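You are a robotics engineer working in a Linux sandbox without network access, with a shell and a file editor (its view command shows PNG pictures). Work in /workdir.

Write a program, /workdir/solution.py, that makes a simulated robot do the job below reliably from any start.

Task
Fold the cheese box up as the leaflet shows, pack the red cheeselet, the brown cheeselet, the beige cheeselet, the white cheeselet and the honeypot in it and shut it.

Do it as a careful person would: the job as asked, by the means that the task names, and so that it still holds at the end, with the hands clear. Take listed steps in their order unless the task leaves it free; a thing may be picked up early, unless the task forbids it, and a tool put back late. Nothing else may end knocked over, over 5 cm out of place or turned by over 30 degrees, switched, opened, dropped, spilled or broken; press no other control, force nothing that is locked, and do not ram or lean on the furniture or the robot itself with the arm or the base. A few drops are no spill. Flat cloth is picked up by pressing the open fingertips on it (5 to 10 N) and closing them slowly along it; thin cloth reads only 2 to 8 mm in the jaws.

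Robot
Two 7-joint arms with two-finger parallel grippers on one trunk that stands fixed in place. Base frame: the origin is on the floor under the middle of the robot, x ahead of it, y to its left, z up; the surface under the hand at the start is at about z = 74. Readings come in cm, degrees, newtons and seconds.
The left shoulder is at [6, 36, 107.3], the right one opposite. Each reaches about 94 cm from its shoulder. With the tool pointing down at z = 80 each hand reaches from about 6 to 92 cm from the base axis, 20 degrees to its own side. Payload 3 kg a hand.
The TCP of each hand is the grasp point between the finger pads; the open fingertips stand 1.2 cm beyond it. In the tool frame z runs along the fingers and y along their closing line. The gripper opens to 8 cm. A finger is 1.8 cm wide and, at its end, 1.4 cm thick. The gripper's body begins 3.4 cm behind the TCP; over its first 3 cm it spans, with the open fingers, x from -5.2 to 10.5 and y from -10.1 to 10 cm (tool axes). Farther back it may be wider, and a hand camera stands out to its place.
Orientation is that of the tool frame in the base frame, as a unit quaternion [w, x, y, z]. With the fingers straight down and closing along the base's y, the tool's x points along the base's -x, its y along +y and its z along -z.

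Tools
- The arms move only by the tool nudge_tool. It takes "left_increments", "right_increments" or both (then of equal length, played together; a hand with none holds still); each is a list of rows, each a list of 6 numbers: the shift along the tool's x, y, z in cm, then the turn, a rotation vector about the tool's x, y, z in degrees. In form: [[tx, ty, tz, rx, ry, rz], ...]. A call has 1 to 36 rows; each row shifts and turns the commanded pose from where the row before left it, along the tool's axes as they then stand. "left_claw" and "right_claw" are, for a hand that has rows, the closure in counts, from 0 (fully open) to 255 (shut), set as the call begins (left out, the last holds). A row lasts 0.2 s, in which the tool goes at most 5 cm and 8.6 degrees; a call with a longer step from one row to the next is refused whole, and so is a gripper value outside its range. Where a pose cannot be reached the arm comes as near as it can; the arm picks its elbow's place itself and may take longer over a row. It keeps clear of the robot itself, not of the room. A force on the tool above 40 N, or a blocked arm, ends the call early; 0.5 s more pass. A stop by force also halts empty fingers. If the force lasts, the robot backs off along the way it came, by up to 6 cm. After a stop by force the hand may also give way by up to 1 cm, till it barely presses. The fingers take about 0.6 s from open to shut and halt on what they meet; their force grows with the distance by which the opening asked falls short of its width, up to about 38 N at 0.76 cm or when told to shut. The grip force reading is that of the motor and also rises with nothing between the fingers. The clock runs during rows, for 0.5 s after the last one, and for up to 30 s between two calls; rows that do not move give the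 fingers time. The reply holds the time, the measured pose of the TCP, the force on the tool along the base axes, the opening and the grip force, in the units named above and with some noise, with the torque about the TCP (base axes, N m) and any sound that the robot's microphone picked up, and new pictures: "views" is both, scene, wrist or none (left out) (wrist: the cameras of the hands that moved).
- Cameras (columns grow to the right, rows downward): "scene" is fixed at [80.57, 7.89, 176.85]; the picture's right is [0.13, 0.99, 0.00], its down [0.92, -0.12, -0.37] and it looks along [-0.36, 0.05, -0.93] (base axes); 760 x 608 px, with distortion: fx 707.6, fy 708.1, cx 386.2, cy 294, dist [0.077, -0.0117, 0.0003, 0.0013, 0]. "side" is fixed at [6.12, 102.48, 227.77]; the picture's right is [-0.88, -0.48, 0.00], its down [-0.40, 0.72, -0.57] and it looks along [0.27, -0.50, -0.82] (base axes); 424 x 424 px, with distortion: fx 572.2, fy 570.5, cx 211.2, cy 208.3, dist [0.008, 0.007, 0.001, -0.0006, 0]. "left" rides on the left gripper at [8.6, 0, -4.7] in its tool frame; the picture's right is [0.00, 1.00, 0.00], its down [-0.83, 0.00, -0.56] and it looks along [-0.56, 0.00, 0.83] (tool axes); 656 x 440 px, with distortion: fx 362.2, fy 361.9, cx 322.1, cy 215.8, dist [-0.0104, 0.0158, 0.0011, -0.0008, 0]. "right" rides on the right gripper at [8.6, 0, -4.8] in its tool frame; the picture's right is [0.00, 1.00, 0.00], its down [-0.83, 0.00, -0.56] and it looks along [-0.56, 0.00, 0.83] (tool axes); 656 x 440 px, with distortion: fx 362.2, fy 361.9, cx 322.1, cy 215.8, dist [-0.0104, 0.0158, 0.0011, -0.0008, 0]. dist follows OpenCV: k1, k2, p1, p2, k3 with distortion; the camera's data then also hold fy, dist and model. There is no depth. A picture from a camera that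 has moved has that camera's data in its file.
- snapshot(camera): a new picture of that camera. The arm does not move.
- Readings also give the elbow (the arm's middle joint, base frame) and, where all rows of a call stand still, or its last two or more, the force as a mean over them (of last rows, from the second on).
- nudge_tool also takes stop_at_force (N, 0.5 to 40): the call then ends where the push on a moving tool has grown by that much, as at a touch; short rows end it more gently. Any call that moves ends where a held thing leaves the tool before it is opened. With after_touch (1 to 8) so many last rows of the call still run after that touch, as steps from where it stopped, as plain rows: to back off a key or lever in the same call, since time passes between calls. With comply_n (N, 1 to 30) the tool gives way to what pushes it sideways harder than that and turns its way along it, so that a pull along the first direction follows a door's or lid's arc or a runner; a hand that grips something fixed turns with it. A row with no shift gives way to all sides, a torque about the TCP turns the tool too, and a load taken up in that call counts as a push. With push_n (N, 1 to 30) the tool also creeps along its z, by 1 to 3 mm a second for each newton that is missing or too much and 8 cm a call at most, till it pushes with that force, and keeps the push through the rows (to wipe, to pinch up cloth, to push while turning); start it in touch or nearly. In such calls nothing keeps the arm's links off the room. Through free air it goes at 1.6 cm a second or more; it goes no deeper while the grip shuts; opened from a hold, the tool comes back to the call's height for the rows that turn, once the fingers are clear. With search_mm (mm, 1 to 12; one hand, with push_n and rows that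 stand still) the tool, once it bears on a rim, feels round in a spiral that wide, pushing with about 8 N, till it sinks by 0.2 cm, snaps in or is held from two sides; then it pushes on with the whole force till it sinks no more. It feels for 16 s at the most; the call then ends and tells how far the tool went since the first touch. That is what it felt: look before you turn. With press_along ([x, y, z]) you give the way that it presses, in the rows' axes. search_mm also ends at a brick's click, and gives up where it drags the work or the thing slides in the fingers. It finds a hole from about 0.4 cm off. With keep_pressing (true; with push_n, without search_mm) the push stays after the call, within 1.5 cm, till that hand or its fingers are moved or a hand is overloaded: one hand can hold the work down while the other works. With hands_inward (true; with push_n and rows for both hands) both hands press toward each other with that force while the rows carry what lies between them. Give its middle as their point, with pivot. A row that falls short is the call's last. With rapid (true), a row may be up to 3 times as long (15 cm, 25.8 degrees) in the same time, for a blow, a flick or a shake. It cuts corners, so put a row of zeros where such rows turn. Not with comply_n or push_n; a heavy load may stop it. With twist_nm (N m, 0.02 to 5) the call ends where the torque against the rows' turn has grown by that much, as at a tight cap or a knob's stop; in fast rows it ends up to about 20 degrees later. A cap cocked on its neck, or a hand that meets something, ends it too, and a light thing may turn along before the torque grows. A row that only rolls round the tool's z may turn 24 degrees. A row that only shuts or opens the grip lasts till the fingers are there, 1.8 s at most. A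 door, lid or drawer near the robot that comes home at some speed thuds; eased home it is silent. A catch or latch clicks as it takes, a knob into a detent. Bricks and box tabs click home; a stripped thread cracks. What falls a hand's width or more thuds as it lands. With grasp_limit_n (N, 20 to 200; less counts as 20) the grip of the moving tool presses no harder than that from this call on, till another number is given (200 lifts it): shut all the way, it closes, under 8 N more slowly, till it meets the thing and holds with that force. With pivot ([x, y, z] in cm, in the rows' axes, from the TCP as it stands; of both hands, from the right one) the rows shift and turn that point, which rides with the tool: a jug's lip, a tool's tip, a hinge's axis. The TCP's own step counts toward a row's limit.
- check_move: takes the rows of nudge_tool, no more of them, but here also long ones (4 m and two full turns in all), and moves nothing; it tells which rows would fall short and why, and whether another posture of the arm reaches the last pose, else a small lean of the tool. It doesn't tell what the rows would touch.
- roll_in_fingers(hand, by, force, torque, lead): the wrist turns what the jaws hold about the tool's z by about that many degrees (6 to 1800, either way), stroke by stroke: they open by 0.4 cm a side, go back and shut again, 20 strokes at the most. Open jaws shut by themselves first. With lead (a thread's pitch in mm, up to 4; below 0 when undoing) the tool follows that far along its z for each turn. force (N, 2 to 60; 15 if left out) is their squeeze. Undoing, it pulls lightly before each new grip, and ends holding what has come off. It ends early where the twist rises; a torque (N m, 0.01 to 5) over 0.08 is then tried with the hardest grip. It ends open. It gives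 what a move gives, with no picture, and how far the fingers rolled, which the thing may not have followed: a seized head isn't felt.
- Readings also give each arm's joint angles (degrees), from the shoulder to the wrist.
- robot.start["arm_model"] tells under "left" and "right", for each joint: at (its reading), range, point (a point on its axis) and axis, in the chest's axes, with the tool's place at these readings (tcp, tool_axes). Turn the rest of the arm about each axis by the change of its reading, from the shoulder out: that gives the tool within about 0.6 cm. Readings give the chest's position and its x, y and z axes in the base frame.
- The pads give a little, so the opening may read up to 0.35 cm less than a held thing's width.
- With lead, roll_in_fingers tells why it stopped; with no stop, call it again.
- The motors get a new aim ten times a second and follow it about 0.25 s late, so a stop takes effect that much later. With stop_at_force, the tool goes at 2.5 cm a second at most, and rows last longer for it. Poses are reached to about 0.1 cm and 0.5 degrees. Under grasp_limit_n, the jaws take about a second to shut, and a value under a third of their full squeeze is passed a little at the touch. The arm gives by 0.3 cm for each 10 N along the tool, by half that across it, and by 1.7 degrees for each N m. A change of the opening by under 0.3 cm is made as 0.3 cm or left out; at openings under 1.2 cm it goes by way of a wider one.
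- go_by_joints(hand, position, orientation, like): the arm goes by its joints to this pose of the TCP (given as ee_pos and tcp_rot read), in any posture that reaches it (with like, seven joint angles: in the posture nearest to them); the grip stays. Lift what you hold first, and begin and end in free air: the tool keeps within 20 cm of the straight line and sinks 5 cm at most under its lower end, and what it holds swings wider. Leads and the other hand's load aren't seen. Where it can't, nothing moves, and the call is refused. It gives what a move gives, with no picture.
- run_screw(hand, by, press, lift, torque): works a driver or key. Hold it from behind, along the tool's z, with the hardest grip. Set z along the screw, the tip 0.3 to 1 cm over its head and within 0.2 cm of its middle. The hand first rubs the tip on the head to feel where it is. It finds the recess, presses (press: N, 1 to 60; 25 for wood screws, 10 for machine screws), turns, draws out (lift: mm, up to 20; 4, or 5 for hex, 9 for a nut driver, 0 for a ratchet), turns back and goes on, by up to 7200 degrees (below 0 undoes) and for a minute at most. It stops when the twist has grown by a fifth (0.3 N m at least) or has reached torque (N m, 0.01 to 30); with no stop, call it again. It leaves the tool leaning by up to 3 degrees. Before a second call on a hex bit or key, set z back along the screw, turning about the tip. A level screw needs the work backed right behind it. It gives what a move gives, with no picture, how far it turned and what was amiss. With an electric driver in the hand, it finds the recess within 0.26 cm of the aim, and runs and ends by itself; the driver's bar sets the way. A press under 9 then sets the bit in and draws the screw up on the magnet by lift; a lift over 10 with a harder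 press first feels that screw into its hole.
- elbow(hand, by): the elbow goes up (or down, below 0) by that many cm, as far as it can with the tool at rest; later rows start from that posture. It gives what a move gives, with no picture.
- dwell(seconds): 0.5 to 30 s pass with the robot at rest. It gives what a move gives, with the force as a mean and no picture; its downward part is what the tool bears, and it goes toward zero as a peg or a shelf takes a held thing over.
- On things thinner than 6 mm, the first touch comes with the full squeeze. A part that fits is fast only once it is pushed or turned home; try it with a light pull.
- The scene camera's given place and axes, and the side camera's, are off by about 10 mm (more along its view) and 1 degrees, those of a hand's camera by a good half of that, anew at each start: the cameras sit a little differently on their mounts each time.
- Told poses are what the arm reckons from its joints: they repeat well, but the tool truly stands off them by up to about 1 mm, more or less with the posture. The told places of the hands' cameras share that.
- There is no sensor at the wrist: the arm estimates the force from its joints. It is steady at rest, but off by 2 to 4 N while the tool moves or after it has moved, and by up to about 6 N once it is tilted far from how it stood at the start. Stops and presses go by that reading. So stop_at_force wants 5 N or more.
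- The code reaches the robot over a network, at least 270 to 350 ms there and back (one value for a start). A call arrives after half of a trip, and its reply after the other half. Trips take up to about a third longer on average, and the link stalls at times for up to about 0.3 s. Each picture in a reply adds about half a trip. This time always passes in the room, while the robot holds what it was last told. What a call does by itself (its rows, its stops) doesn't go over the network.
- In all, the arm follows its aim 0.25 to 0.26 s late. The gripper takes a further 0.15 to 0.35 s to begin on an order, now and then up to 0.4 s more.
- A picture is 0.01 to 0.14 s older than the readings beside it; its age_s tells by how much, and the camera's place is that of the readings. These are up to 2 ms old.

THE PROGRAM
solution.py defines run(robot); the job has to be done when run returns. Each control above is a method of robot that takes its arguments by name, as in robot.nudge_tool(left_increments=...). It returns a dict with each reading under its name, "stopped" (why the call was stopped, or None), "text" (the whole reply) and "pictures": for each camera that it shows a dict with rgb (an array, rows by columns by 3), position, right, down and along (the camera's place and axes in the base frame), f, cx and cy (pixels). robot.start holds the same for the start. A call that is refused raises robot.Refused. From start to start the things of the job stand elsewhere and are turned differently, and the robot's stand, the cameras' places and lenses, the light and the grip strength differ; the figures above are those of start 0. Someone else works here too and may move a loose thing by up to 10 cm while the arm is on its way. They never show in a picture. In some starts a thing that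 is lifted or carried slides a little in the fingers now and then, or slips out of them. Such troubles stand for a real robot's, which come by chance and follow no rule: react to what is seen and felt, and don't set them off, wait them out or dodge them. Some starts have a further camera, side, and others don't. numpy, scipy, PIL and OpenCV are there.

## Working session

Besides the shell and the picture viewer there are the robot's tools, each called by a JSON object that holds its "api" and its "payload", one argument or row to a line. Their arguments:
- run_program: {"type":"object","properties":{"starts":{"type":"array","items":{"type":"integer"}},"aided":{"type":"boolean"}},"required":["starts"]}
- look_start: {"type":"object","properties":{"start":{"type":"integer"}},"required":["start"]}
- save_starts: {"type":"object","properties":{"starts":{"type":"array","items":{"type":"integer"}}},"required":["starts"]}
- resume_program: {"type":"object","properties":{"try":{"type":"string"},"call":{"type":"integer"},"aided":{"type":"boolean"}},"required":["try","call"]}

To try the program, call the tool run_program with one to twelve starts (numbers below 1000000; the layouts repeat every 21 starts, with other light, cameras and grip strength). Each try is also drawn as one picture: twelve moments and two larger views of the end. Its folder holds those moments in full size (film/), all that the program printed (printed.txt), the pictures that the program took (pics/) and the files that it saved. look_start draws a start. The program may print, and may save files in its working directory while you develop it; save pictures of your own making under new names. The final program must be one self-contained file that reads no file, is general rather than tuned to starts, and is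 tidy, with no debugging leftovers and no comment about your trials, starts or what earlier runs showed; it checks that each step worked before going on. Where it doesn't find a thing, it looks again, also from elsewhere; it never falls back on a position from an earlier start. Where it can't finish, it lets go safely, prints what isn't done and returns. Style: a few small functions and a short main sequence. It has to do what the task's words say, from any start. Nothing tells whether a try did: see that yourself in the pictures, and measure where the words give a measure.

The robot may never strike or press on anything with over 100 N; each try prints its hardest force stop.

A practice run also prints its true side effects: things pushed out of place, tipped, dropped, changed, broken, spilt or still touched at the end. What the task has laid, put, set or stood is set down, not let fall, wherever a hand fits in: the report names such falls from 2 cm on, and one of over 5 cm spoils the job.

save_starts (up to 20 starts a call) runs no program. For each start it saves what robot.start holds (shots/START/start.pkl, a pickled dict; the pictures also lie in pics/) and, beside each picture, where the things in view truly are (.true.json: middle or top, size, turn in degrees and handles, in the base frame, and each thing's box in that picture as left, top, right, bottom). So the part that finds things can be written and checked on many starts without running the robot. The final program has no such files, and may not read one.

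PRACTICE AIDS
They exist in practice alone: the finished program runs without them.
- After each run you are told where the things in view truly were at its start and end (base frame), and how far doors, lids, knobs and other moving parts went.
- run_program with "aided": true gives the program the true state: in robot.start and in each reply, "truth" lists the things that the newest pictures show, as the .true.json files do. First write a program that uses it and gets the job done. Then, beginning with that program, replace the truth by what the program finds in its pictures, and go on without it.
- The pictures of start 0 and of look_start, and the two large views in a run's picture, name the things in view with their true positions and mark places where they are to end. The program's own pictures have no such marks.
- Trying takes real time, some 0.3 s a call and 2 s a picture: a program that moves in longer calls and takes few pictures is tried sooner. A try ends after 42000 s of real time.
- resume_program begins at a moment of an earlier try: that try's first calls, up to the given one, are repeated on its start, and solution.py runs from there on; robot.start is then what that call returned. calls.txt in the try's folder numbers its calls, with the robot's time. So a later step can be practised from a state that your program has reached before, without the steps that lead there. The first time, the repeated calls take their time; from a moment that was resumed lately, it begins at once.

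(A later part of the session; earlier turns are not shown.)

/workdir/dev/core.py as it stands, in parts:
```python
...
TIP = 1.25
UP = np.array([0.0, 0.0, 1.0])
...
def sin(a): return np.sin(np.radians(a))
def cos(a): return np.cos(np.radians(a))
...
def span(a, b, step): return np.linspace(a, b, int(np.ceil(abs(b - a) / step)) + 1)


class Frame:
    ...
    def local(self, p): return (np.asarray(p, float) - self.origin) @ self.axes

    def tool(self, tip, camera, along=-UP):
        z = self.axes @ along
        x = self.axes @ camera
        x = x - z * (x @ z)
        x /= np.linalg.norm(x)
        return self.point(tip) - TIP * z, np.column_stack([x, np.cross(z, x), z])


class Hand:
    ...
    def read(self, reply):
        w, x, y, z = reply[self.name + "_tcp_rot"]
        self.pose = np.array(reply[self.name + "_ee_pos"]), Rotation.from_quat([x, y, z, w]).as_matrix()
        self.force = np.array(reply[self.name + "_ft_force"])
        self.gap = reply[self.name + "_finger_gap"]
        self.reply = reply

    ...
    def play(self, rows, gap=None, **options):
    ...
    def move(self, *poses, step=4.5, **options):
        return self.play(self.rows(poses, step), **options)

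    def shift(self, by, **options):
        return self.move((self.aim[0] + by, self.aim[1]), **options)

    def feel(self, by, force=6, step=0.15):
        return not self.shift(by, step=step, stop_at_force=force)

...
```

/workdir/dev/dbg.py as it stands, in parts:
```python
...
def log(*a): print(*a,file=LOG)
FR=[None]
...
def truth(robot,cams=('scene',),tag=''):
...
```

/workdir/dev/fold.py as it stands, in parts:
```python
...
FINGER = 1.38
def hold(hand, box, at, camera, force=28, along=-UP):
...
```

```bash
cd /workdir && cat dev/core.py && cat dev/dbg.py && cat dev/fold.py && cat dev/exp.py && cat dev/mk dev/lg && ls runs
```

```text
import numpy as np
import cv2
from scipy.spatial.transform import Rotation

HANDS = ("left", "right")
TIP = 1.25
UP = np.array([0.0, 0.0, 1.0])
U = np.array([1.0, 0.0, 0.0])
V = np.array([0.0, 1.0, 0.0])


class Failed(Exception):
    pass


def sin(a): return np.sin(np.radians(a))
def cos(a): return np.cos(np.radians(a))
def turn(axis, a): return Rotation.from_rotvec(np.radians(a) * np.asarray(axis, float)).as_matrix()
def span(a, b, step): return np.linspace(a, b, int(np.ceil(abs(b - a) / step)) + 1)


class Frame:
    def __init__(self, origin, u, v):
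        self.origin = np.array(origin, float)
        self.axes = np.column_stack([u, v, UP])

    def point(self, p): return self.origin + np.asarray(p, float) @ self.axes.T
    def local(self, p): return (np.asarray(p, float) - self.origin) @ self.axes

    def tool(self, tip, camera, along=-UP):
        z = self.axes @ along
        x = self.axes @ camera
        x = x - z * (x @ z)
        x /= np.linalg.norm(x)
        return self.point(tip) - TIP * z, np.column_stack([x, np.cross(z, x), z])


class Hand:
    def __init__(self, robot, name):
        self.robot, self.name = robot, name
        self.read(robot.start)
        self.aim = self.pose

    def read(self, reply):
        w, x, y, z = reply[self.name + "_tcp_rot"]
        self.pose = np.array(reply[self.name + "_ee_pos"]), Rotation.from_quat([x, y, z, w]).as_matrix()
        self.force = np.array(reply[self.name + "_ft_force"])
        self.gap = reply[self.name + "_finger_gap"]
        self.reply = reply

    def tip(self): return self.pose[0] + TIP * self.pose[1][:, 2]

    def rows(self, poses, step):
        (p0, r0), rows = self.aim, []
        for p, r in poses:
            spin = Rotation.from_matrix(r0.T @ r).as_rotvec()
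            n = int(max(np.linalg.norm(p - p0) / step, np.degrees(np.linalg.norm(spin)) / 8.4)) + 1
            for i in range(n):
                axes = r0 @ Rotation.from_rotvec(spin * i / n).as_matrix()
                rows.append(np.r_[(p - p0) @ axes / n, np.degrees(spin) / n].tolist())
            p0, r0 = p, r
        self.aim = p0, r0
        return rows

    def play(self, rows, gap=None, **options):
        if gap is not None:
            options[self.name + "_claw"] = int(round(255 * (1 - gap / 8)))
        for i in range(0, len(rows), 36):
            self.read(self.robot.nudge_tool(**{self.name + "_increments": rows[i:i + 36]}, **options))
            if self.reply["stopped"]:
                self.aim = self.pose
                return False
        return True

    def move(self, *poses, step=4.5, **options):
        return self.play(self.rows(poses, step), **options)

    def shift(self, by, **options):
        return self.move((self.aim[0] + by, self.aim[1]), **options)

    def feel(self, by, force=6, step=0.15):
        return not self.shift(by, step=step, stop_at_force=force)

    def grip(self, gap, **options):
        self.play([[0.0] * 6], gap=gap, **options)
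np.set_printoptions(precision=2,suppress=True,linewidth=200)
LOG=open('log.txt','w',buffering=1)
def log(*a): print(*a,file=LOG)
FR=[None]
NCALL=[0]
_play=Hand.play
def play(self,rows,gap=None,**o):
    aim=self.aim
    ok=_play(self,rows,gap,**o)
    fr=FR[0]
    loc=(lambda p:fr.local(p)) if fr else (lambda p:p)
    ax=fr.axes if fr else np.eye(3)
    log('t%.1f'%self.reply['time'],self.name[0].upper(),len(rows),'tip',loc(self.tip()),'err',(self.pose[0]-aim[0])@ax,'r%.1f'%np.degrees(Rotation.from_matrix(self.pose[1].T@aim[1]).magnitude()),'F',self.force@ax,'g%.2f'%self.gap,(self.reply['stopped'] or '')[:70],self.reply.get('sound',''),[l for l in self.reply['text'].split('\n') if any(w in l for w in ('sound','heard','short','click','reach'))] or '')
    return ok
Hand.play=play
SHORT=lambda n:''.join(w[0] for w in n[11:].split()).upper()
def truth(robot,cams=('scene',),tag=''):
    T={}
    for c in cams:
        r=robot.snapshot(camera=c)
        for t in r.get('truth',[]): T[t['name']]=t
    b=T.get('cheese box',{})
    log('   TRUTH',tag,b.get('centre'),b.get('yaw'),b.get('tilt'),' '.join('%s=%.1f'%(SHORT(n),t['now']) for n,t in sorted(T.items()) if 'now' in t))
    return T

CARD = 0.3
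FINGER = 1.38


def hold(hand, box, at, camera, force=28, along=-UP):
    hand.move(box.tool([at[0], at[1], 9], camera, along), gap=8)
    hand.move(box.tool([at[0], at[1], 1.0], camera, along))
    if not hand.feel(-1.5 * UP):
        raise Failed("no card")
    hand.shift(-0.03 * force * UP, step=0.2)
    for _ in range(2):
        hand.shift(hand.force * [0.018, 0.018, 0] + 0.025 * (hand.force[2] - force) * UP)


def let_go(hand, rise=9):
    hand.aim = hand.pose
    hand.shift(2 * UP, step=1)
    hand.aim = hand.pose
    hand.shift((rise - 2) * UP)


def raise_panel(hand, box, hinge, out, width, camera, goal):
    def at(angle, radius, drop=0.0):
        reach = radius * cos(angle) + CARD / 2 * sin(angle) + FINGER
        height = radius * sin(angle) + CARD / 2 * (1 - cos(angle)) - drop
        return box.tool(hinge + reach * out + max(height, 0.03) * UP, camera)
    start = hinge + (width + FINGER + 0.4) * out
    hand.move(box.tool(start + 8 * UP, camera), box.tool(start + 0.6 * UP, camera), gap=0)
    hand.feel(-1.0 * UP)
    hand.shift(0.03 * UP)
    level = box.local(hand.tip())[2]
    inward = (hand.aim[1].T @ box.axes @ -out).round(3).tolist()
    hand.aim = at(0, width)
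    rows = [[0.0] * 6] * 5 + hand.rows([at(a, width) for a in span(3, 51, 3)], 1)
    hand.play(rows, push_n=8, press_along=inward)
    hand.aim = hand.pose
    TR('lifted')
    hand.move(at(30, width + 0.5), at(15, width + 0.3, 1.1), step=1)
    TR('rest')
    hand.move(*[at(a, width, 1.1) for a in span(20, 90, 5)])
    for g, wait, n in goal:
        for i in range(n):
            hand.move(*[at(a, width - 1.1) for a in span(90, g, 6)])
            if wait: hand.robot.dwell(seconds=wait)
            if i == n - 1: TR('over')
            hand.move(*[at(a, width - 1.1) for a in span(g, 90, 8)], *[at(a, width, 1.1) for a in span(90, 40, 10)])
            if i == n - 1: TR('rest')
            hand.move(*[at(a, width, 1.1) for a in span(40, 90, 10)])
    hand.shift(4 * UP)


def turn_ear(hand, box, side, end, goal):
    corner = np.array([8.65 * side, 8.8 * end, 3.0])
    def at(angle):
        along = np.array([-side * sin(angle), end * cos(angle), 0])
        normal = np.array([side * cos(angle), end * sin(angle), 0])
        off = FINGER * abs(cos(angle)) + 0.9 * abs(sin(angle)) + CARD / 2
        return box.tool(corner + 4.4 * along + off * normal, end * V)
    p, r = at(-20)
    hand.move((p + 5 * UP, r), (p, r), gap=0)
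    hand.move(*[at(a) for a in span(-20, goal, 6)])
    TR('ear over')
    hand.move(*[at(a) for a in span(goal, 70, 10)])
    hand.shift(5 * UP)
def run(robot):
    global TR
    K,F=Hand(robot,'left'),Hand(robot,'right')
    box=Frame([51.5,5.8,74.0],[cos(2.5),sin(2.5),0],[-sin(2.5),cos(2.5),0]); FR[0]=box
    TR=lambda tag:truth(robot,[W.name],tag)
    K.move(box.tool([0,25,18],V)); F.move(box.tool([0,-20,18],-U))
    hold(F,box,(0,-9.2),-U); W=K
    raise_panel(K,box,np.array([-8.65,6.5,0]),-U,4.85,V,[(110,0,1),(110,25,1),(110,0,3),(140,0,1),(160,0,1),(175,0,1),(188,0,1)])
    TR('end'); robot.dwell(seconds=30); TR('end')
#!/bin/bash
cd /workdir; cat dev/core.py dev/dbg.py dev/fold.py dev/exp.py > solution.py; python3 -m py_compile solution.py
#!/bin/bash
cat $(ls -d /workdir/runs/* | tail -1)/log.txt
002_start18
003_start18
004_start15
005_start15
006_start15
007_start15
009_start15
010_start15
011_start15
```

```bash
cd /workdir && cat dev/vis.py dev/mont.py && ls start0/pics shots/15/pics && cat shots/15/pics/000_scene.true.json | head -150
```

```text
import cv2,numpy as np,json
def loadpic(p):
    d=json.load(open(p.replace('.png','.json'))); d['rgb']=cv2.imread(p)[:,:,::-1].copy(); return d
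def project(c,P):
    P=np.asarray(P,float)-np.array(c['position'])
    z=P@np.array(c['along']); x=P@np.array(c['right'])/z; y=P@np.array(c['down'])/z
    k1,k2,p1,p2,k3=c.get('dist',[0]*5); r2=x*x+y*y; g=1+r2*(k1+r2*(k2+r2*k3))
    return np.stack([c['cx']+c['f']*(x*g+2*p1*x*y+p2*(r2+2*x*x)),c['cy']+c.get('fy',c['f'])*(y*g+p1*(r2+2*y*y)+2*p2*x*y)],-1)
def rect(c,o,yaw,ur,vr,s,z=74.3):
    u,v=np.meshgrid(np.arange(ur[0],ur[1],1/s),np.arange(vr[1],vr[0],-1/s))
    a=np.radians(yaw)
    P=np.stack([o[0]+u*np.cos(a)-v*np.sin(a),o[1]+u*np.sin(a)+v*np.cos(a),0*u+z],-1)
    m=project(c,P).astype(np.float32)
    return cv2.remap(c['rgb'],m[...,0],m[...,1],cv2.INTER_LINEAR)
import cv2,numpy as np,sys,pickle
def mont(ims,cols,scale=1.0):
    h=max(i.shape[0] for i in ims); w=max(i.shape[1] for i in ims)
    rows=(len(ims)+cols-1)//cols
    o=np.zeros((rows*h,cols*w,3),np.uint8)
    for k,i in enumerate(ims):
        o[(k//cols)*h:(k//cols)*h+i.shape[0],(k%cols)*w:(k%cols)*w+i.shape[1]]=i
    return cv2.resize(o,None,fx=scale,fy=scale,interpolation=cv2.INTER_AREA)
if __name__=='__main__':
    for a in range(0,20,6):
        ims=[]
        for s in range(a,min(a+6,20)):
            d=pickle.load(open(f'shots/{s}/start.pkl','rb'))
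            im=d['pictures']['scene']['rgb'][:,:,::-1].copy()
            cv2.putText(im,str(s),(10,30),0,1,(0,255,255),2)
            ims.append(im)
        cv2.imwrite(f'dev/m{a}.png',mont(ims,3,0.85))
shots/15/pics:
000_left.json
000_left.png
000_left.true.json
000_right.json
000_right.png
000_right.true.json
000_scene.json
000_scene.png
000_scene.true.json
000_side.json
000_side.png
000_side.true.json

start0/pics:
000_left.json
000_left.png
000_right.json
000_right.png
000_scene.json
000_scene.png
000_side.json
000_side.png
{"time_s": 0.0, "things": [{"name": "cheese box", "centre": [51.5, 5.8, 74.1], "size": [17.3, 18.3, 0.3], "yaw": 3.0, "tilt": 0, "foot_top_z": [74.0, 74.3], "box": [351, 269, 478, 393]}, {"name": "red cheeselet", "centre": [44.6, 47.6, 75.2], "size": [5.2, 5.2, 2.3], "yaw": 106.0, "tilt": 0, "foot_top_z": [74.0, 76.3]}, {"name": "cheese box inside", "top": [51.5, 6.0, 74.3], "size": [14.6, 14.6], "yaw": 3.0}, {"name": "brown cheeselet", "centre": [63.6, 48.2, 75.2], "size": [5.2, 5.2, 2.3], "yaw": 24.0, "tilt": 0, "foot_top_z": [74.0, 76.3], "box": [148, 310, 182, 341]}, {"name": "beige cheeselet", "centre": [75.3, 31.6, 75.2], "size": [5.2, 5.2, 2.3], "yaw": 150.0, "tilt": 0, "foot_top_z": [74.0, 76.3], "box": [227, 225, 258, 255]}, {"name": "white cheeselet", "centre": [60.9, -23.9, 75.2], "size": [5.2, 5.2, 2.3], "yaw": -144.0, "tilt": 0, "foot_top_z": [74.0, 76.3], "box": [543, 223, 575, 252]}, {"name": "honeypot", "centre": [79.2, -22.6, 75.5], "size": [4.3, 4.3, 3.0], "yaw": 165.0, "tilt": 0, "foot_top_z": [74.0, 77.0], "box": [510, 131, 536, 160]}, {"name": "cheese box wall top", "centre": [52.1, -8.6, 74.1], "moves": "turns", "axis": [-1.0, -0.04, 0.0], "pivot": [52.1, -8.2, 74.1], "now": -0.0, "shut_open": [90.0, 0.0], "box": [473, 262,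 507, 351]}, {"name": "cheese box front wall", "centre": [52.0, -5.8, 74.1], "moves": "turns", "axis": [-1.0, -0.04, 0.0], "pivot": [51.9, -3.3, 74.1], "now": -0.0, "shut_open": [90.0, 0.0], "box": [447, 261, 505, 361]}, {"name": "cheese box inner wall", "centre": [52.2, -11.3, 74.1], "handles": [[52.3, -12.9, 74.1]], "moves": "turns", "axis": [-1.0, -0.04, 0.0], "pivot": [52.1, -8.9, 74.1], "now": 0.0, "shut_open": [90.0, 0.0], "box": [477, 256, 531, 351]}, {"name": "cheese box left front ear", "centre": [40.9, -6.4, 74.1], "handles": [[42.0, -8.7, 74.1]], "moves": "turns", "axis": [-1.0, -0.04, 0.0], "pivot": [40.7, -3.5, 74.1], "now": -0.0, "shut_open": [90.0, 0.0], "box": [477, 354, 515, 388]}, {"name": "cheese box left lid wing", "centre": [40.4, 28.4, 74.1], "handles": [[38.9, 29.4, 74.1]], "moves": "turns", "axis": [-0.04, 1.0, 0.0], "pivot": [42.3, 28.2, 74.1], "now": 0.0, "shut_open": [90.0, 0.0], "box": [273, 400, 349, 449]}, {"name": "cheese box left side", "centre": [40.4, 5.3, 74.1], "moves": "turns", "axis": [-0.04, 1.0, 0.0], "pivot": [42.8, 5.4, 74.1], "now": 0.0, "shut_open": [90.0, 0.0], "box": [381, 362, 486, 420]}, {"name": "cheese box right front ear", "centre": [63.1, -5.4, 74.1], "handles": [[62.8, -7.7, 74.1]], "moves": "turns", "axis": [-1.0, -0.04, 0.0], "pivot": [63.0, -2.5, 74.1], "now": -0.0, "shut_open": [90.0, 0.0], "box": [438, 240, 476, 269]}, {"name": "cheese box lid", "centre": [50.5, 28.5, 74.1], "moves": "turns", "axis": [1.0, 0.04, 0.0], "pivot": [50.9, 19.9, 74.1], "now": 0.0, "shut_open": [90.0, 0.0], "box": [232, 310, 352, 414]}, {"name": "cheese box lid flap", "centre": [50.0, 39.1, 74.1], "handles": [[49.9, 40.4, 74.1]], "moves": "turns", "axis": [1.0, 0.04, 0.0], "pivot": [50.1, 37.1, 74.1], "now": 0.0, "shut_open": [90.0, 0.0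], "box": [212, 342, 254, 416]}]}
```

View /workdir/start0/pics/000_scene.png

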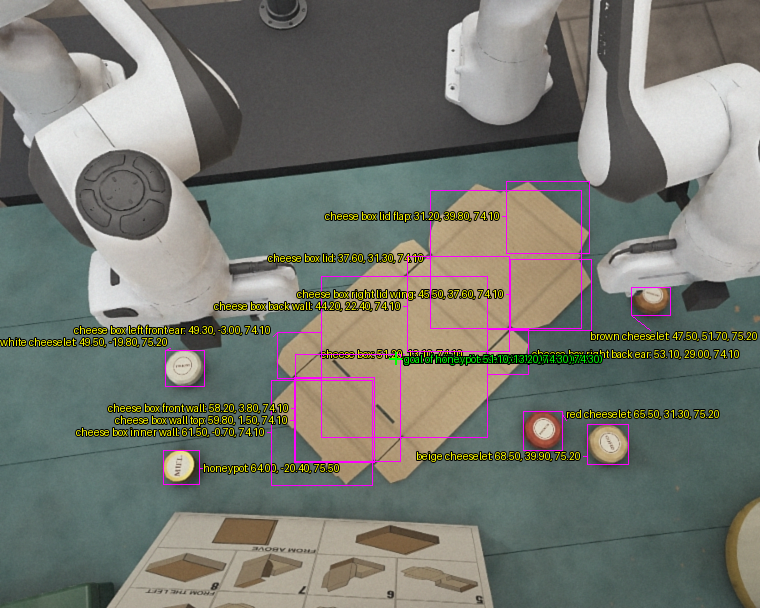

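```bash
cd /workdir && ls dev runs/011_start15 runs/011_start15/film && cat runs/011_start15/log.txt | cut -c1-220 | head -30; ls dev/*.png
```

```text
dev:
a.png
b.png
core.py
dbg.py
exp.py
fold.py
lg
lib0.py
m0.png
m12.png
m18.png
m6.png
mk
mont.py
vis.py

runs/011_start15:
calls.txt
film
film.png
log.txt
pics
printed.txt
solution.py

runs/011_start15/film:
00_0s.png
01_13s.png
02_20s.png
03_34s.png
04_70s.png
05_83s.png
06_89s.png
07_100s.png
08_115s.png
09_129s.png
10_139s.png
11_175s.png
t2.9 L 11 tip [ 0.05 25.01 18.  ] err [0.05 0.01 0.  ] r0.3 F [0.34 0.99 0.2 ] g8.00   
t4.5 R 3 tip [  0.01 -20.02  18.04] err [ 0.02 -0.02  0.04] r0.5 F [-1.09  0.25  0.9 ] g8.00   
t7.0 R 4 tip [-0.05 -9.24  8.99] err [-0.04 -0.04 -0.01] r0.2 F [ 0.39 -0.22  0.6 ] g8.00   
t8.9 R 2 tip [ 0.   -9.21  0.96] err [ 0.01 -0.01 -0.04] r0.3 F [ 0.18 -0.51  0.9 ] g8.00   
t11.5 R 11 tip [-0.   -9.19  0.28] err [-0.    0.01  0.78] r0.2 F [ 0.   0.  -0.1] g8.00 stopped in row 8 (right hand): the force on the tool changed by as muc  
t13.4 R 5 tip [ 0.01 -9.18  0.26] err [0.01 0.01 0.82] r0.1 F [-6.81 -4.61 18.6 ] g8.00   
t14.4 R 1 tip [ 0.01 -9.18  0.26] err [0.13 0.09 1.06] r0.2 F [-5.79 -4.25 24.  ] g8.00   
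t15.5 R 1 tip [ 0.02 -9.18  0.26] err [0.24 0.17 1.16] r0.5 F [-3.12 -2.77 25.1 ] g8.00   
t18.1 L 8 tip [-15.42   6.51   0.61] err [-0.14  0.01  0.01] r0.2 F [ 0.65 -1.23 -0.5 ] g0.00   
t20.2 L 7 tip [-15.29   6.57  -0.06] err [-0.01  0.06  0.34] r0.3 F [2.   0.01 3.2 ] g0.98 stopped in row 7 (left hand): the force on the tool passed its limit a  
t21.3 L 1 tip [-15.38   6.58  -0.06] err [-0.09  0.01 -0.03] r0.0 F [0.11 0.3  1.2 ] g0.00   
t26.6 L 22 tip [-8.87  6.56  3.72] err [ 4.33  0.05 -0.1 ] r0.3 F [-1.38  0.56  0.  ] g0.00   
   TRUTH lifted [52.3, 5.8, 74.1] 2.0 0 BW=-0.0 FW=-0.0 IW=-0.0 LBE=0.0 LFE=0.0 LS=1.2 RFE=0.0 RS=0.0 WT=0.1
t29.8 L 9 tip [-15.07   6.51   0.31] err [-0.03  0.    0.07] r0.2 F [ 0.48 -0.42  1.6 ] g0.00   
   TRUTH rest [52.3, 5.8, 74.1] 2.0 0 BW=0.0 FW=-0.0 IW=-0.0 LBE=0.0 LFE=0.0 LS=1.2 RFE=0.0 RS=0.0 WT=0.1
t34.1 L 15 tip [-10.19   6.45   3.92] err [-0.01 -0.05  0.02] r0.3 F [-1.13 -0.75  0.  ] g0.00   
t36.0 L 5 tip [-8.88  6.52  3.71] err [ 0.    0.01 -0.02] r0.3 F [-0.96  1.04  0.1 ] g0.00   
   TRUTH over [52.3, 5.8, 74.2] 2.0 0 BW=-0.0 FW=-0.0 IW=-0.0 LBE=0.0 LFE=0.0 LS=1.2 RFE=0.0 RS=0.0 WT=0.1
t39.5 L 10 tip [-13.84   6.53   2.1 ] err [0.   0.03 0.05] r0.3 F [-0.22 -0.39 -0.3 ] g0.00   
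   TRUTH rest [52.4, 5.8, 74.2] 2.0 0 BW=-0.0 FW=-0.0 IW=-0.0 LBE=0.0 LFE=0.0 LS=1.2 RFE=0.0 RS=0.0 WT=0.1
t42.1 L 6 tip [-10.13   6.5    3.95] err [ 0.05 -0.    0.05] r0.3 F [-0.63 -0.67  1.9 ] g0.00   
t43.9 L 5 tip [-8.83  6.52  3.76] err [0.05 0.01 0.03] r0.3 F [0.41 0.28 0.5 ] g0.00   
   TRUTH over [52.4, 5.8, 74.2] 2.0 0 BW=-0.0 FW=-0.0 IW=-0.0 LBE=0.0 LFE=0.0 LS=1.2 RFE=0.0 RS=0.0 WT=0.1
t73.1 L 10 tip [-13.88   6.53   2.04] err [-0.04  0.02 -0.01] r0.2 F [ 0.25 -1.21  0.  ] g0.00   
   TRUTH rest [52.4, 5.8, 74.2] 2.0 0 BW=0.0 FW=-0.0 IW=-0.0 LBE=0.0 LFE=0.0 LS=1.2 RFE=0.0 RS=0.0 WT=0.1
t75.7 L 6 tip [-10.16   6.45   3.93] err [ 0.02 -0.05  0.03] r0.2 F [ 1.   -0.04  0.4 ] g0.00   
t77.6 L 5 tip [-8.83  6.53  3.68] err [ 0.06  0.03 -0.05] r0.3 F [ 1.35 -1.16  1.  ] g0.00   
t80.5 L 10 tip [-13.81   6.53   2.05] err [ 0.03  0.03 -0.  ] r0.2 F [ 0.16 -0.81  1.4 ] g0.00   
t82.6 L 6 tip [-10.13   6.45   3.93] err [ 0.05 -0.05  0.03] r0.3 F [0.1 0.1 1.3] g0.00   
t84.4 L 5 tip [-8.83  6.49  3.67] err [ 0.06 -0.02 -0.06] r0.4 F [-0.37  0.72  0.7 ] g0.00   
dev/a.png
dev/b.png
dev/m0.png
dev/m12.png
dev/m18.png
dev/m6.png
```

```bash
cd /workdir && cat > dev/exp.py <<'E'
def lift_test(hand, box, hinge, out, width, camera, name, preload, tilt=0, top=14, face=FINGER, up=0.03):
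    along = -UP*cos(tilt) - out*sin(tilt)
    def pose(reach,height):
        corner = hinge + reach*out + height*UP
        return box.tool(corner + face*(out*cos(tilt) - UP*sin(tilt)*-1*-1*0) + face*sin(tilt)*UP*0 + (face*sin(tilt))*UP*(-1)*(-1)*0 + face*sin(tilt)*UP*0, camera, along)
    hand.move(pose(width+1.2,3), pose(width+1.2,0.9), gap=0)
    hand.feel(-1.5*UP,5)
    hand.shift(up*UP)
    o=box.axes@out
    hand.feel(-2.5*o,5)
    p,r=hand.aim
    hand.shift(-preload*o,step=0.2)
    hand.play([[0.]*6]*2)
    f0=hand.force@o
    hand.move(*[(p-(preload+width*(1-cos(a)))*o+width*sin(a)*UP,r) for a in span(0,top,3.5)[1:]])
    f1=hand.force.copy()
    T=truth(hand.robot,[hand.name])
    now=T.get('cheese box '+name,{}).get('now')
    log('RESULT',name,'pre',preload,'tilt',tilt,'face',face,'f0 %.1f'%f0,'f1',f1@box.axes,'angle',now,'of',top,'edge',box.local(p+TIP*r[:,2]),T.get('cheese box',{}).get('centre'))
    hand.shift(1.5*o)

def run(robot):
    K,F=Hand(robot,'left'),Hand(robot,'right')
    box=Frame([51.5,5.8,74.0],[cos(2.5),sin(2.5),0],[-sin(2.5),cos(2.5),0]); FR[0]=box
    K.move(box.tool([0,25,18],V),gap=0); F.move(box.tool([0,-20,18],-V))
    hold(F,box,(0,-5),-V)
    for s,name in ((-1,'left side'),(1,'right side')):
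        K.move(box.tool([s*16,7,10],V))
        for pre,tilt in ((0.2,0),(0.4,0),(0.6,0),(0.3,10),(0.3,18)):
            lift_test(K,box,np.array([s*8.65,7,0]),s*U,4.85,V,name,pre,tilt)
        K.shift(10*UP)
E
dev/mk
```

```text
(no output)
```

{"api": "run_program", "payload": {
  "starts": [15],
  "aided": true
}}

```text
start 15: the program ran to its end; ended at 174 s after 102 calls; force stops 0; side effects: pw box is still touched; picture: runs/012_start15/film.png
truly, at the start (base frame, cm): cheese box middle [51.5, 5.8, 74.1], turned 3.0 degrees; red cheeselet middle [44.6, 47.6, 75.2], turned 106.0 degrees; cheese box inside top [51.5, 6.0, 74.3], turned 3.0 degrees; brown cheeselet middle [63.6, 48.2, 75.2], turned 24.0 degrees; beige cheeselet middle [75.3, 31.6, 75.2], turned 150.0 degrees; white cheeselet middle [60.9, -23.9, 75.2], turned -144.0 degrees; honeypot middle [79.2, -22.6, 75.5], turned 165.0 degrees; cheese box wall top middle [52.1, -8.6, 74.1], turned to -0.0 degrees (shut 90.0, open 0.0); cheese box front wall middle [52.0, -5.8, 74.1], turned to -0.0 degrees (shut 90.0, open 0.0); cheese box inner wall middle [52.2, -11.3, 74.1], turned to 0.0 degrees (shut 90.0, open 0.0); cheese box left front ear middle [40.9, -6.4, 74.1], turned to -0.0 degrees (shut 90.0, open 0.0); cheese box left lid wing middle [40.4, 28.4, 74.1], turned to 0.0 degrees (shut 90.0, open 0.0); cheese box left side middle [40.4, 5.3, 74.1], turned to 0.0 degrees (shut 90.0, open 0.0); cheese box right front ear middle [63.1, -5.4, 74.1], turned to -0.0 degrees (shut 90.0, open 0.0); cheese box lid middle [50.5, 28.5, 74.1], turned to 0.0 degrees (shut 90.0, open 0.0); cheese box lid flap middle [50.0, 39.1, 74.1], turned to 0.0 degrees (shut 90.0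, open 0.0)
truly, at the end (base frame, cm): cheese box middle [51.4, 5.7, 74.2], turned 2.0 degrees; red cheeselet middle [44.6, 47.6, 75.2], turned 106.0 degrees; cheese box inside top [51.4, 5.9, 74.3], turned 2.0 degrees; brown cheeselet middle [63.6, 48.2, 75.2], turned 24.0 degrees; beige cheeselet middle [75.3, 31.6, 75.2], turned 150.0 degrees; white cheeselet middle [60.9, -23.9, 75.2], turned -144.0 degrees; honeypot middle [79.2, -22.6, 75.5], turned 165.0 degrees; cheese box front wall middle [51.9, -5.9, 74.2], turned to 0.0 degrees (shut 90.0, open 0.0); cheese box wall top middle [52.0, -8.7, 74.2], turned to -0.0 degrees (shut 90.0, open 0.0); cheese box right side middle [62.5, 6.2, 74.1], turned to -0.0 degrees (shut 90.0, open 0.0); cheese box left side middle [40.3, 5.3, 74.2], turned to 0.0 degrees (shut 90.0, open 0.0); cheese box inner wall middle [52.1, -11.4, 74.2], turned to -0.0 degrees (shut 90.0, open 0.0); cheese box right front ear middle [63.0, -5.6, 74.2], turned to 0.0 degrees (shut 90.0, open 0.0); cheese box left front ear middle [40.8, -6.5, 74.2], turned to 0.0 degrees (shut 90.0, open 0.0); cheese box right back ear middle [62.1, 17.7, 74.2], turned to 0.0 degrees (shut 90.0, open 0.0); cheese box back wall middle [51.0, 17.3, 74.1], turned to -0.0 degrees (shut 90.0, open 0.0)
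truly, parts that move: cheese box wall top turns from 90 (shut) to 0 (open) degrees: -0 at the start, -0 to -0 on the way, -0 at the end; cheese box front wall turns from 90 (shut) to 0 (open) degrees: -0 at the start, -0 to -0 on the way, 0 at the end; cheese box inner wall turns from 90 (shut) to 0 (open) degrees: 0 at the start, 0 to 0 on the way, -0 at the end; cheese box left front ear turns from 90 (shut) to 0 (open) degrees: -0 at the start, -0 to -0 on the way, 0 at the end; cheese box left lid wing turns from 90 (shut) to 0 (open) degrees: 0 at the start, 0 to 0 on the way, 0 at the end; cheese box left side turns from 90 (shut) to 0 (open) degrees: 0 at the start, 0 to 0 on the way, 0 at the end; cheese box right front ear turns from 90 (shut) to 0 (open) degrees: -0 at the start, -0 to -0 on the way, 0 at the end; cheese box lid turns from 90 (shut) to 0 (open) degrees: 0 at the start, 0 to 0 on the way, -0 at the end
```

```bash
cd /workdir && dev/lg | grep -E "RESULT"; dev/lg | cut -c1-130 | head -24
```

```text
RESULT left side pre 0.2 tilt 0 face 1.38 f0 -0.1 f1 [ 0.69 -0.33  1.  ] angle -0.0 of 14 edge [-14.34   7.01  -0.02] [52.2, 5.7, 74.2]
RESULT left side pre 0.4 tilt 0 face 1.38 f0 -0.2 f1 [-1.   -0.06  0.5 ] angle 0.0 of 14 edge [-14.65   6.94  -0.04] [52.2, 5.7, 74.2]
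RESULT left side pre 0.6 tilt 0 face 1.38 f0 0.2 f1 [ 0.11  0.2  -0.2 ] angle 0.0 of 14 edge [-13.61   7.08  -0.02] [53.4, 5.8, 74.2]
RESULT left side pre 0.3 tilt 10 face 1.38 f0 -0.7 f1 [-0.29  0.21  1.6 ] angle 0.0 of 14 edge [-13.48   7.02   0.24] [53.4, 5.8, 74.2]
RESULT left side pre 0.3 tilt 18 face 1.38 f0 0.3 f1 [ 0.79 -0.33 -0.1 ] angle 0.0 of 14 edge [-13.45   6.85   0.42] [53.5, 5.8, 74.2]
RESULT right side pre 0.2 tilt 0 face 1.38 f0 0.7 f1 [ 0.39 -0.32  0.5 ] angle -0.0 of 14 edge [13.7   7.24  0.25] [53.4, 5.8, 74.2]
RESULT right side pre 0.4 tilt 0 face 1.38 f0 0.4 f1 [ 0.6  -0.03  1.3 ] angle -0.0 of 14 edge [13.56  6.94  0.27] [53.3, 5.8, 74.2]
RESULT right side pre 0.6 tilt 0 face 1.38 f0 -0.3 f1 [ 0.98 -0.54  0.  ] angle -0.0 of 14 edge [13.49  7.06  0.27] [53.2, 5.8, 74.2]
RESULT right side pre 0.3 tilt 10 face 1.38 f0 1.8 f1 [-1.54  1.37  0.8 ] angle -0.0 of 14 edge [13.44  6.98  0.21] [51.4, 5.7, 74.2]
RESULT right side pre 0.3 tilt 18 face 1.38 f0 -1.2 f1 [-1.11 -0.25  0.5 ] angle -0.0 of 14 edge [13.54  6.98  0.37] [51.4, 5.7, 74.2]
t2.9 L 11 tip [ 0.03 24.99 17.99] err [ 0.03 -0.01 -0.01] r0.2 F [0.34 0.99 0.4 ] g0.00   
t6.3 R 12 tip [ -0.   -19.92  18.05] err [0.   0.08 0.05] r0.3 F [0.21 0.29 0.6 ] g8.00   
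t7.9 R 4 tip [ 0.   -4.97  9.02] err [0.   0.04 0.02] r0.5 F [0.22 0.39 1.4 ] g8.00   
t9.2 R 2 tip [-0.01 -4.94  1.11] err [-0.01  0.07  0.11] r0.3 F [-0.23 -0.69  0.1 ] g8.00   
t11.7 R 11 tip [-0.03 -5.    0.26] err [-0.03  0.01  0.76] r0.3 F [0.21 0.19 0.2 ] g8.00 stopped in row 8 (right hand): the force 
t13.6 R 5 tip [ 0.04 -4.97  0.26] err [0.07 0.03 0.84] r0.1 F [-5.4  -4.57 17.3 ] g7.99   
t14.6 R 1 tip [ 0.05 -4.96  0.26] err [0.17 0.11 1.11] r0.4 F [-4.19 -4.32 23.2 ] g7.99   
t15.6 R 1 tip [ 0.06 -4.96  0.26] err [0.25 0.19 1.23] r0.5 F [-1.84 -3.22 24.  ] g7.99   
t17.7 L 6 tip [-16.03   6.93  10.07] err [-0.03 -0.07  0.07] r0.3 F [-0.33 -0.59 -0.2 ] g0.00   
t19.2 L 3 tip [-16.09   7.     0.96] err [-0.01 -0.    0.06] r0.1 F [ 0.68 -0.53  0.8 ] g0.00   
t21.8 L 11 tip [-16.1    6.97  -0.04] err [-0.02 -0.03  0.56] r0.1 F [-0.21 -0.29 -0.3 ] g0.00 stopped in row 9 (left hand): the f
t22.9 L 1 tip [-16.09   6.97  -0.05] err [ 0.01 -0.   -0.04] r0.0 F [-0.11 -0.2  -0.5 ] g0.00   
t26.5 L 17 tip [-14.34   7.01  -0.02] err [-0.74  0.04 -0.01] r0.0 F [-0.89  0.14  0.3 ] g0.00 stopped in row 14 (left hand): the 
t27.8 L 2 tip [-14.15   6.97  -0.04] err [-0.01 -0.04 -0.02] r0.0 F [0.12 0.5  0.4 ] g0.00   
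t29.1 L 2 tip [-14.15   6.97  -0.04] err [-0.01 -0.04 -0.02] r0.0 F [0.12 0.5  0.3 ] g0.00   
t30.7 L 4 tip [-14.02   6.96   1.11] err [-0.03 -0.05 -0.04] r0.0 F [ 0.69 -0.33  1.  ] g0.00   
   TRUTH  [52.2, 5.7, 74.2] 2.0 0 BW=-0.0 FW=0.0 IW=-0.0 LBE=0.0 LFE=0.0 LS=-0.0 RFE=0.0 RS=0.0 WT=-0.0
RESULT left side pre 0.2 tilt 0 face 1.38 f0 -0.1 f1 [ 0.69 -0.33  1.  ] angle -0.0 of 14 edge [-14.34   7.01  -0.02] [52.2, 5.7, 
t32.3 L 1 tip [-15.47   7.05   1.11] err [ 0.02  0.04 -0.04] r0.2 F [ 0.48 -0.52 -0.5 ] g0.00   
t33.6 L 2 tip [-16.06   7.04   0.86] err [ 0.02  0.04 -0.04] r0.1 F [-0.37 -1.59  0.4 ] g0.00   
t36.4 L 11 tip [-16.09   7.03  -0.05] err [-0.01  0.03  0.55] r0.1 F [ 0.72  0.37 -0.6 ] g0.00 stopped in row 9 (left hand): the f
t37.5 L 1 tip [-16.08   7.02  -0.05] err [ 0.01 -0.01 -0.03] r0.0 F [ 0.62  0.47 -0.4 ] g0.00   
t40.6 L 17 tip [-14.65   6.94  -0.04] err [-1.06 -0.08 -0.02] r0.0 F [ 0.13 -1.61 -0.1 ] g0.00 stopped in row 11 (left hand): the 
t41.9 L 2 tip [-14.24   6.98  -0.03] err [0.01 0.03 0.01] r0.0 F [0.13 0.6  0.1 ] g0.00   
```

```bash
cd /workdir && sed -n 1,16p runs/012_start15/calls.txt | cut -c1-260; grep -n "keep_pressing" runs/*/solution.py | head
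```

```text
1 2.9 s nudge_tool
2 6.3 s nudge_tool
3 7.9 s nudge_tool
4 9.2 s nudge_tool
5 11.7 s nudge_tool
6 13.6 s nudge_tool
7 14.6 s nudge_tool
8 15.6 s nudge_tool
9 17.7 s nudge_tool
10 19.2 s nudge_tool
11 21.8 s nudge_tool
12 22.9 s nudge_tool
13 26.5 s nudge_tool
14 27.8 s nudge_tool
15 29.1 s nudge_tool
16 30.7 s nudge_tool
runs/005_start15/solution.py:54:    b.last=robot.nudge_tool(left_increments=[[0]*6]*6,push_n=15,keep_pressing=True); print(b.last['text'][:200])
runs/006_start15/solution.py:53:    b.last=robot.nudge_tool(left_increments=[[0]*6]*6,push_n=25,keep_pressing=True); print(b.last['left_ee_pos'],b.last['left_ft_force'])
runs/007_start15/solution.py:53:    b.last=robot.nudge_tool(left_increments=[[0]*6]*6,push_n=25,keep_pressing=True); print(b.last['left_ee_pos'],b.last['left_ft_force'])
runs/010_start15/solution.py:120:    hand.play([[0.0] * 6] * 5, push_n=force, keep_pressing=True)
```

```bash
cd /workdir && python3 - <<'E'
import re
s=open('dev/dbg.py').read()
s=s.replace("'g%.2f'%self.gap,","'g%.2f'%self.gap,'oF',np.array(self.reply[('left' if self.name=='right' else 'right')+'_ft_force'])@ax,")
s=s.replace("(self.reply['stopped'] or '')[:70]","('STOP '+self.reply['stopped'][-38:] if self.reply['stopped'] else '')")
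open('dev/dbg.py','w').write(s)
s=open('dev/exp.py').read()
s=s[:s.index('def run')]+'''def run(robot):
    K,F=Hand(robot,'left'),Hand(robot,'right')
    box=Frame([51.5,5.8,74.0],[cos(2.5),sin(2.5),0],[-sin(2.5),cos(2.5),0]); FR[0]=box
    K.move(box.tool([0,25,18],V),gap=0); F.move(box.tool([0,-20,18],-V))
    hold(F,box,(0,-5),-V)
    s,name=-1,'left side'
    K.move(box.tool([s*16,7,10],V))
    lift_test(K,box,np.array([s*8.65,7,0]),s*U,4.85,V,name,0.4,0)
    F.aim=F.pose
    F.play([[0.]*6]*5,push_n=25,keep_pressing=True)
    for pre,tilt in ((0.2,0),(0.4,0),(0.6,0),(0.3,10),(0.3,18)):
        lift_test(K,box,np.array([s*8.65,7,0]),s*U,4.85,V,name,pre,tilt)
'''
open('dev/exp.py','w').write(s)
E
dev/mk
```

```text
(no output)
```

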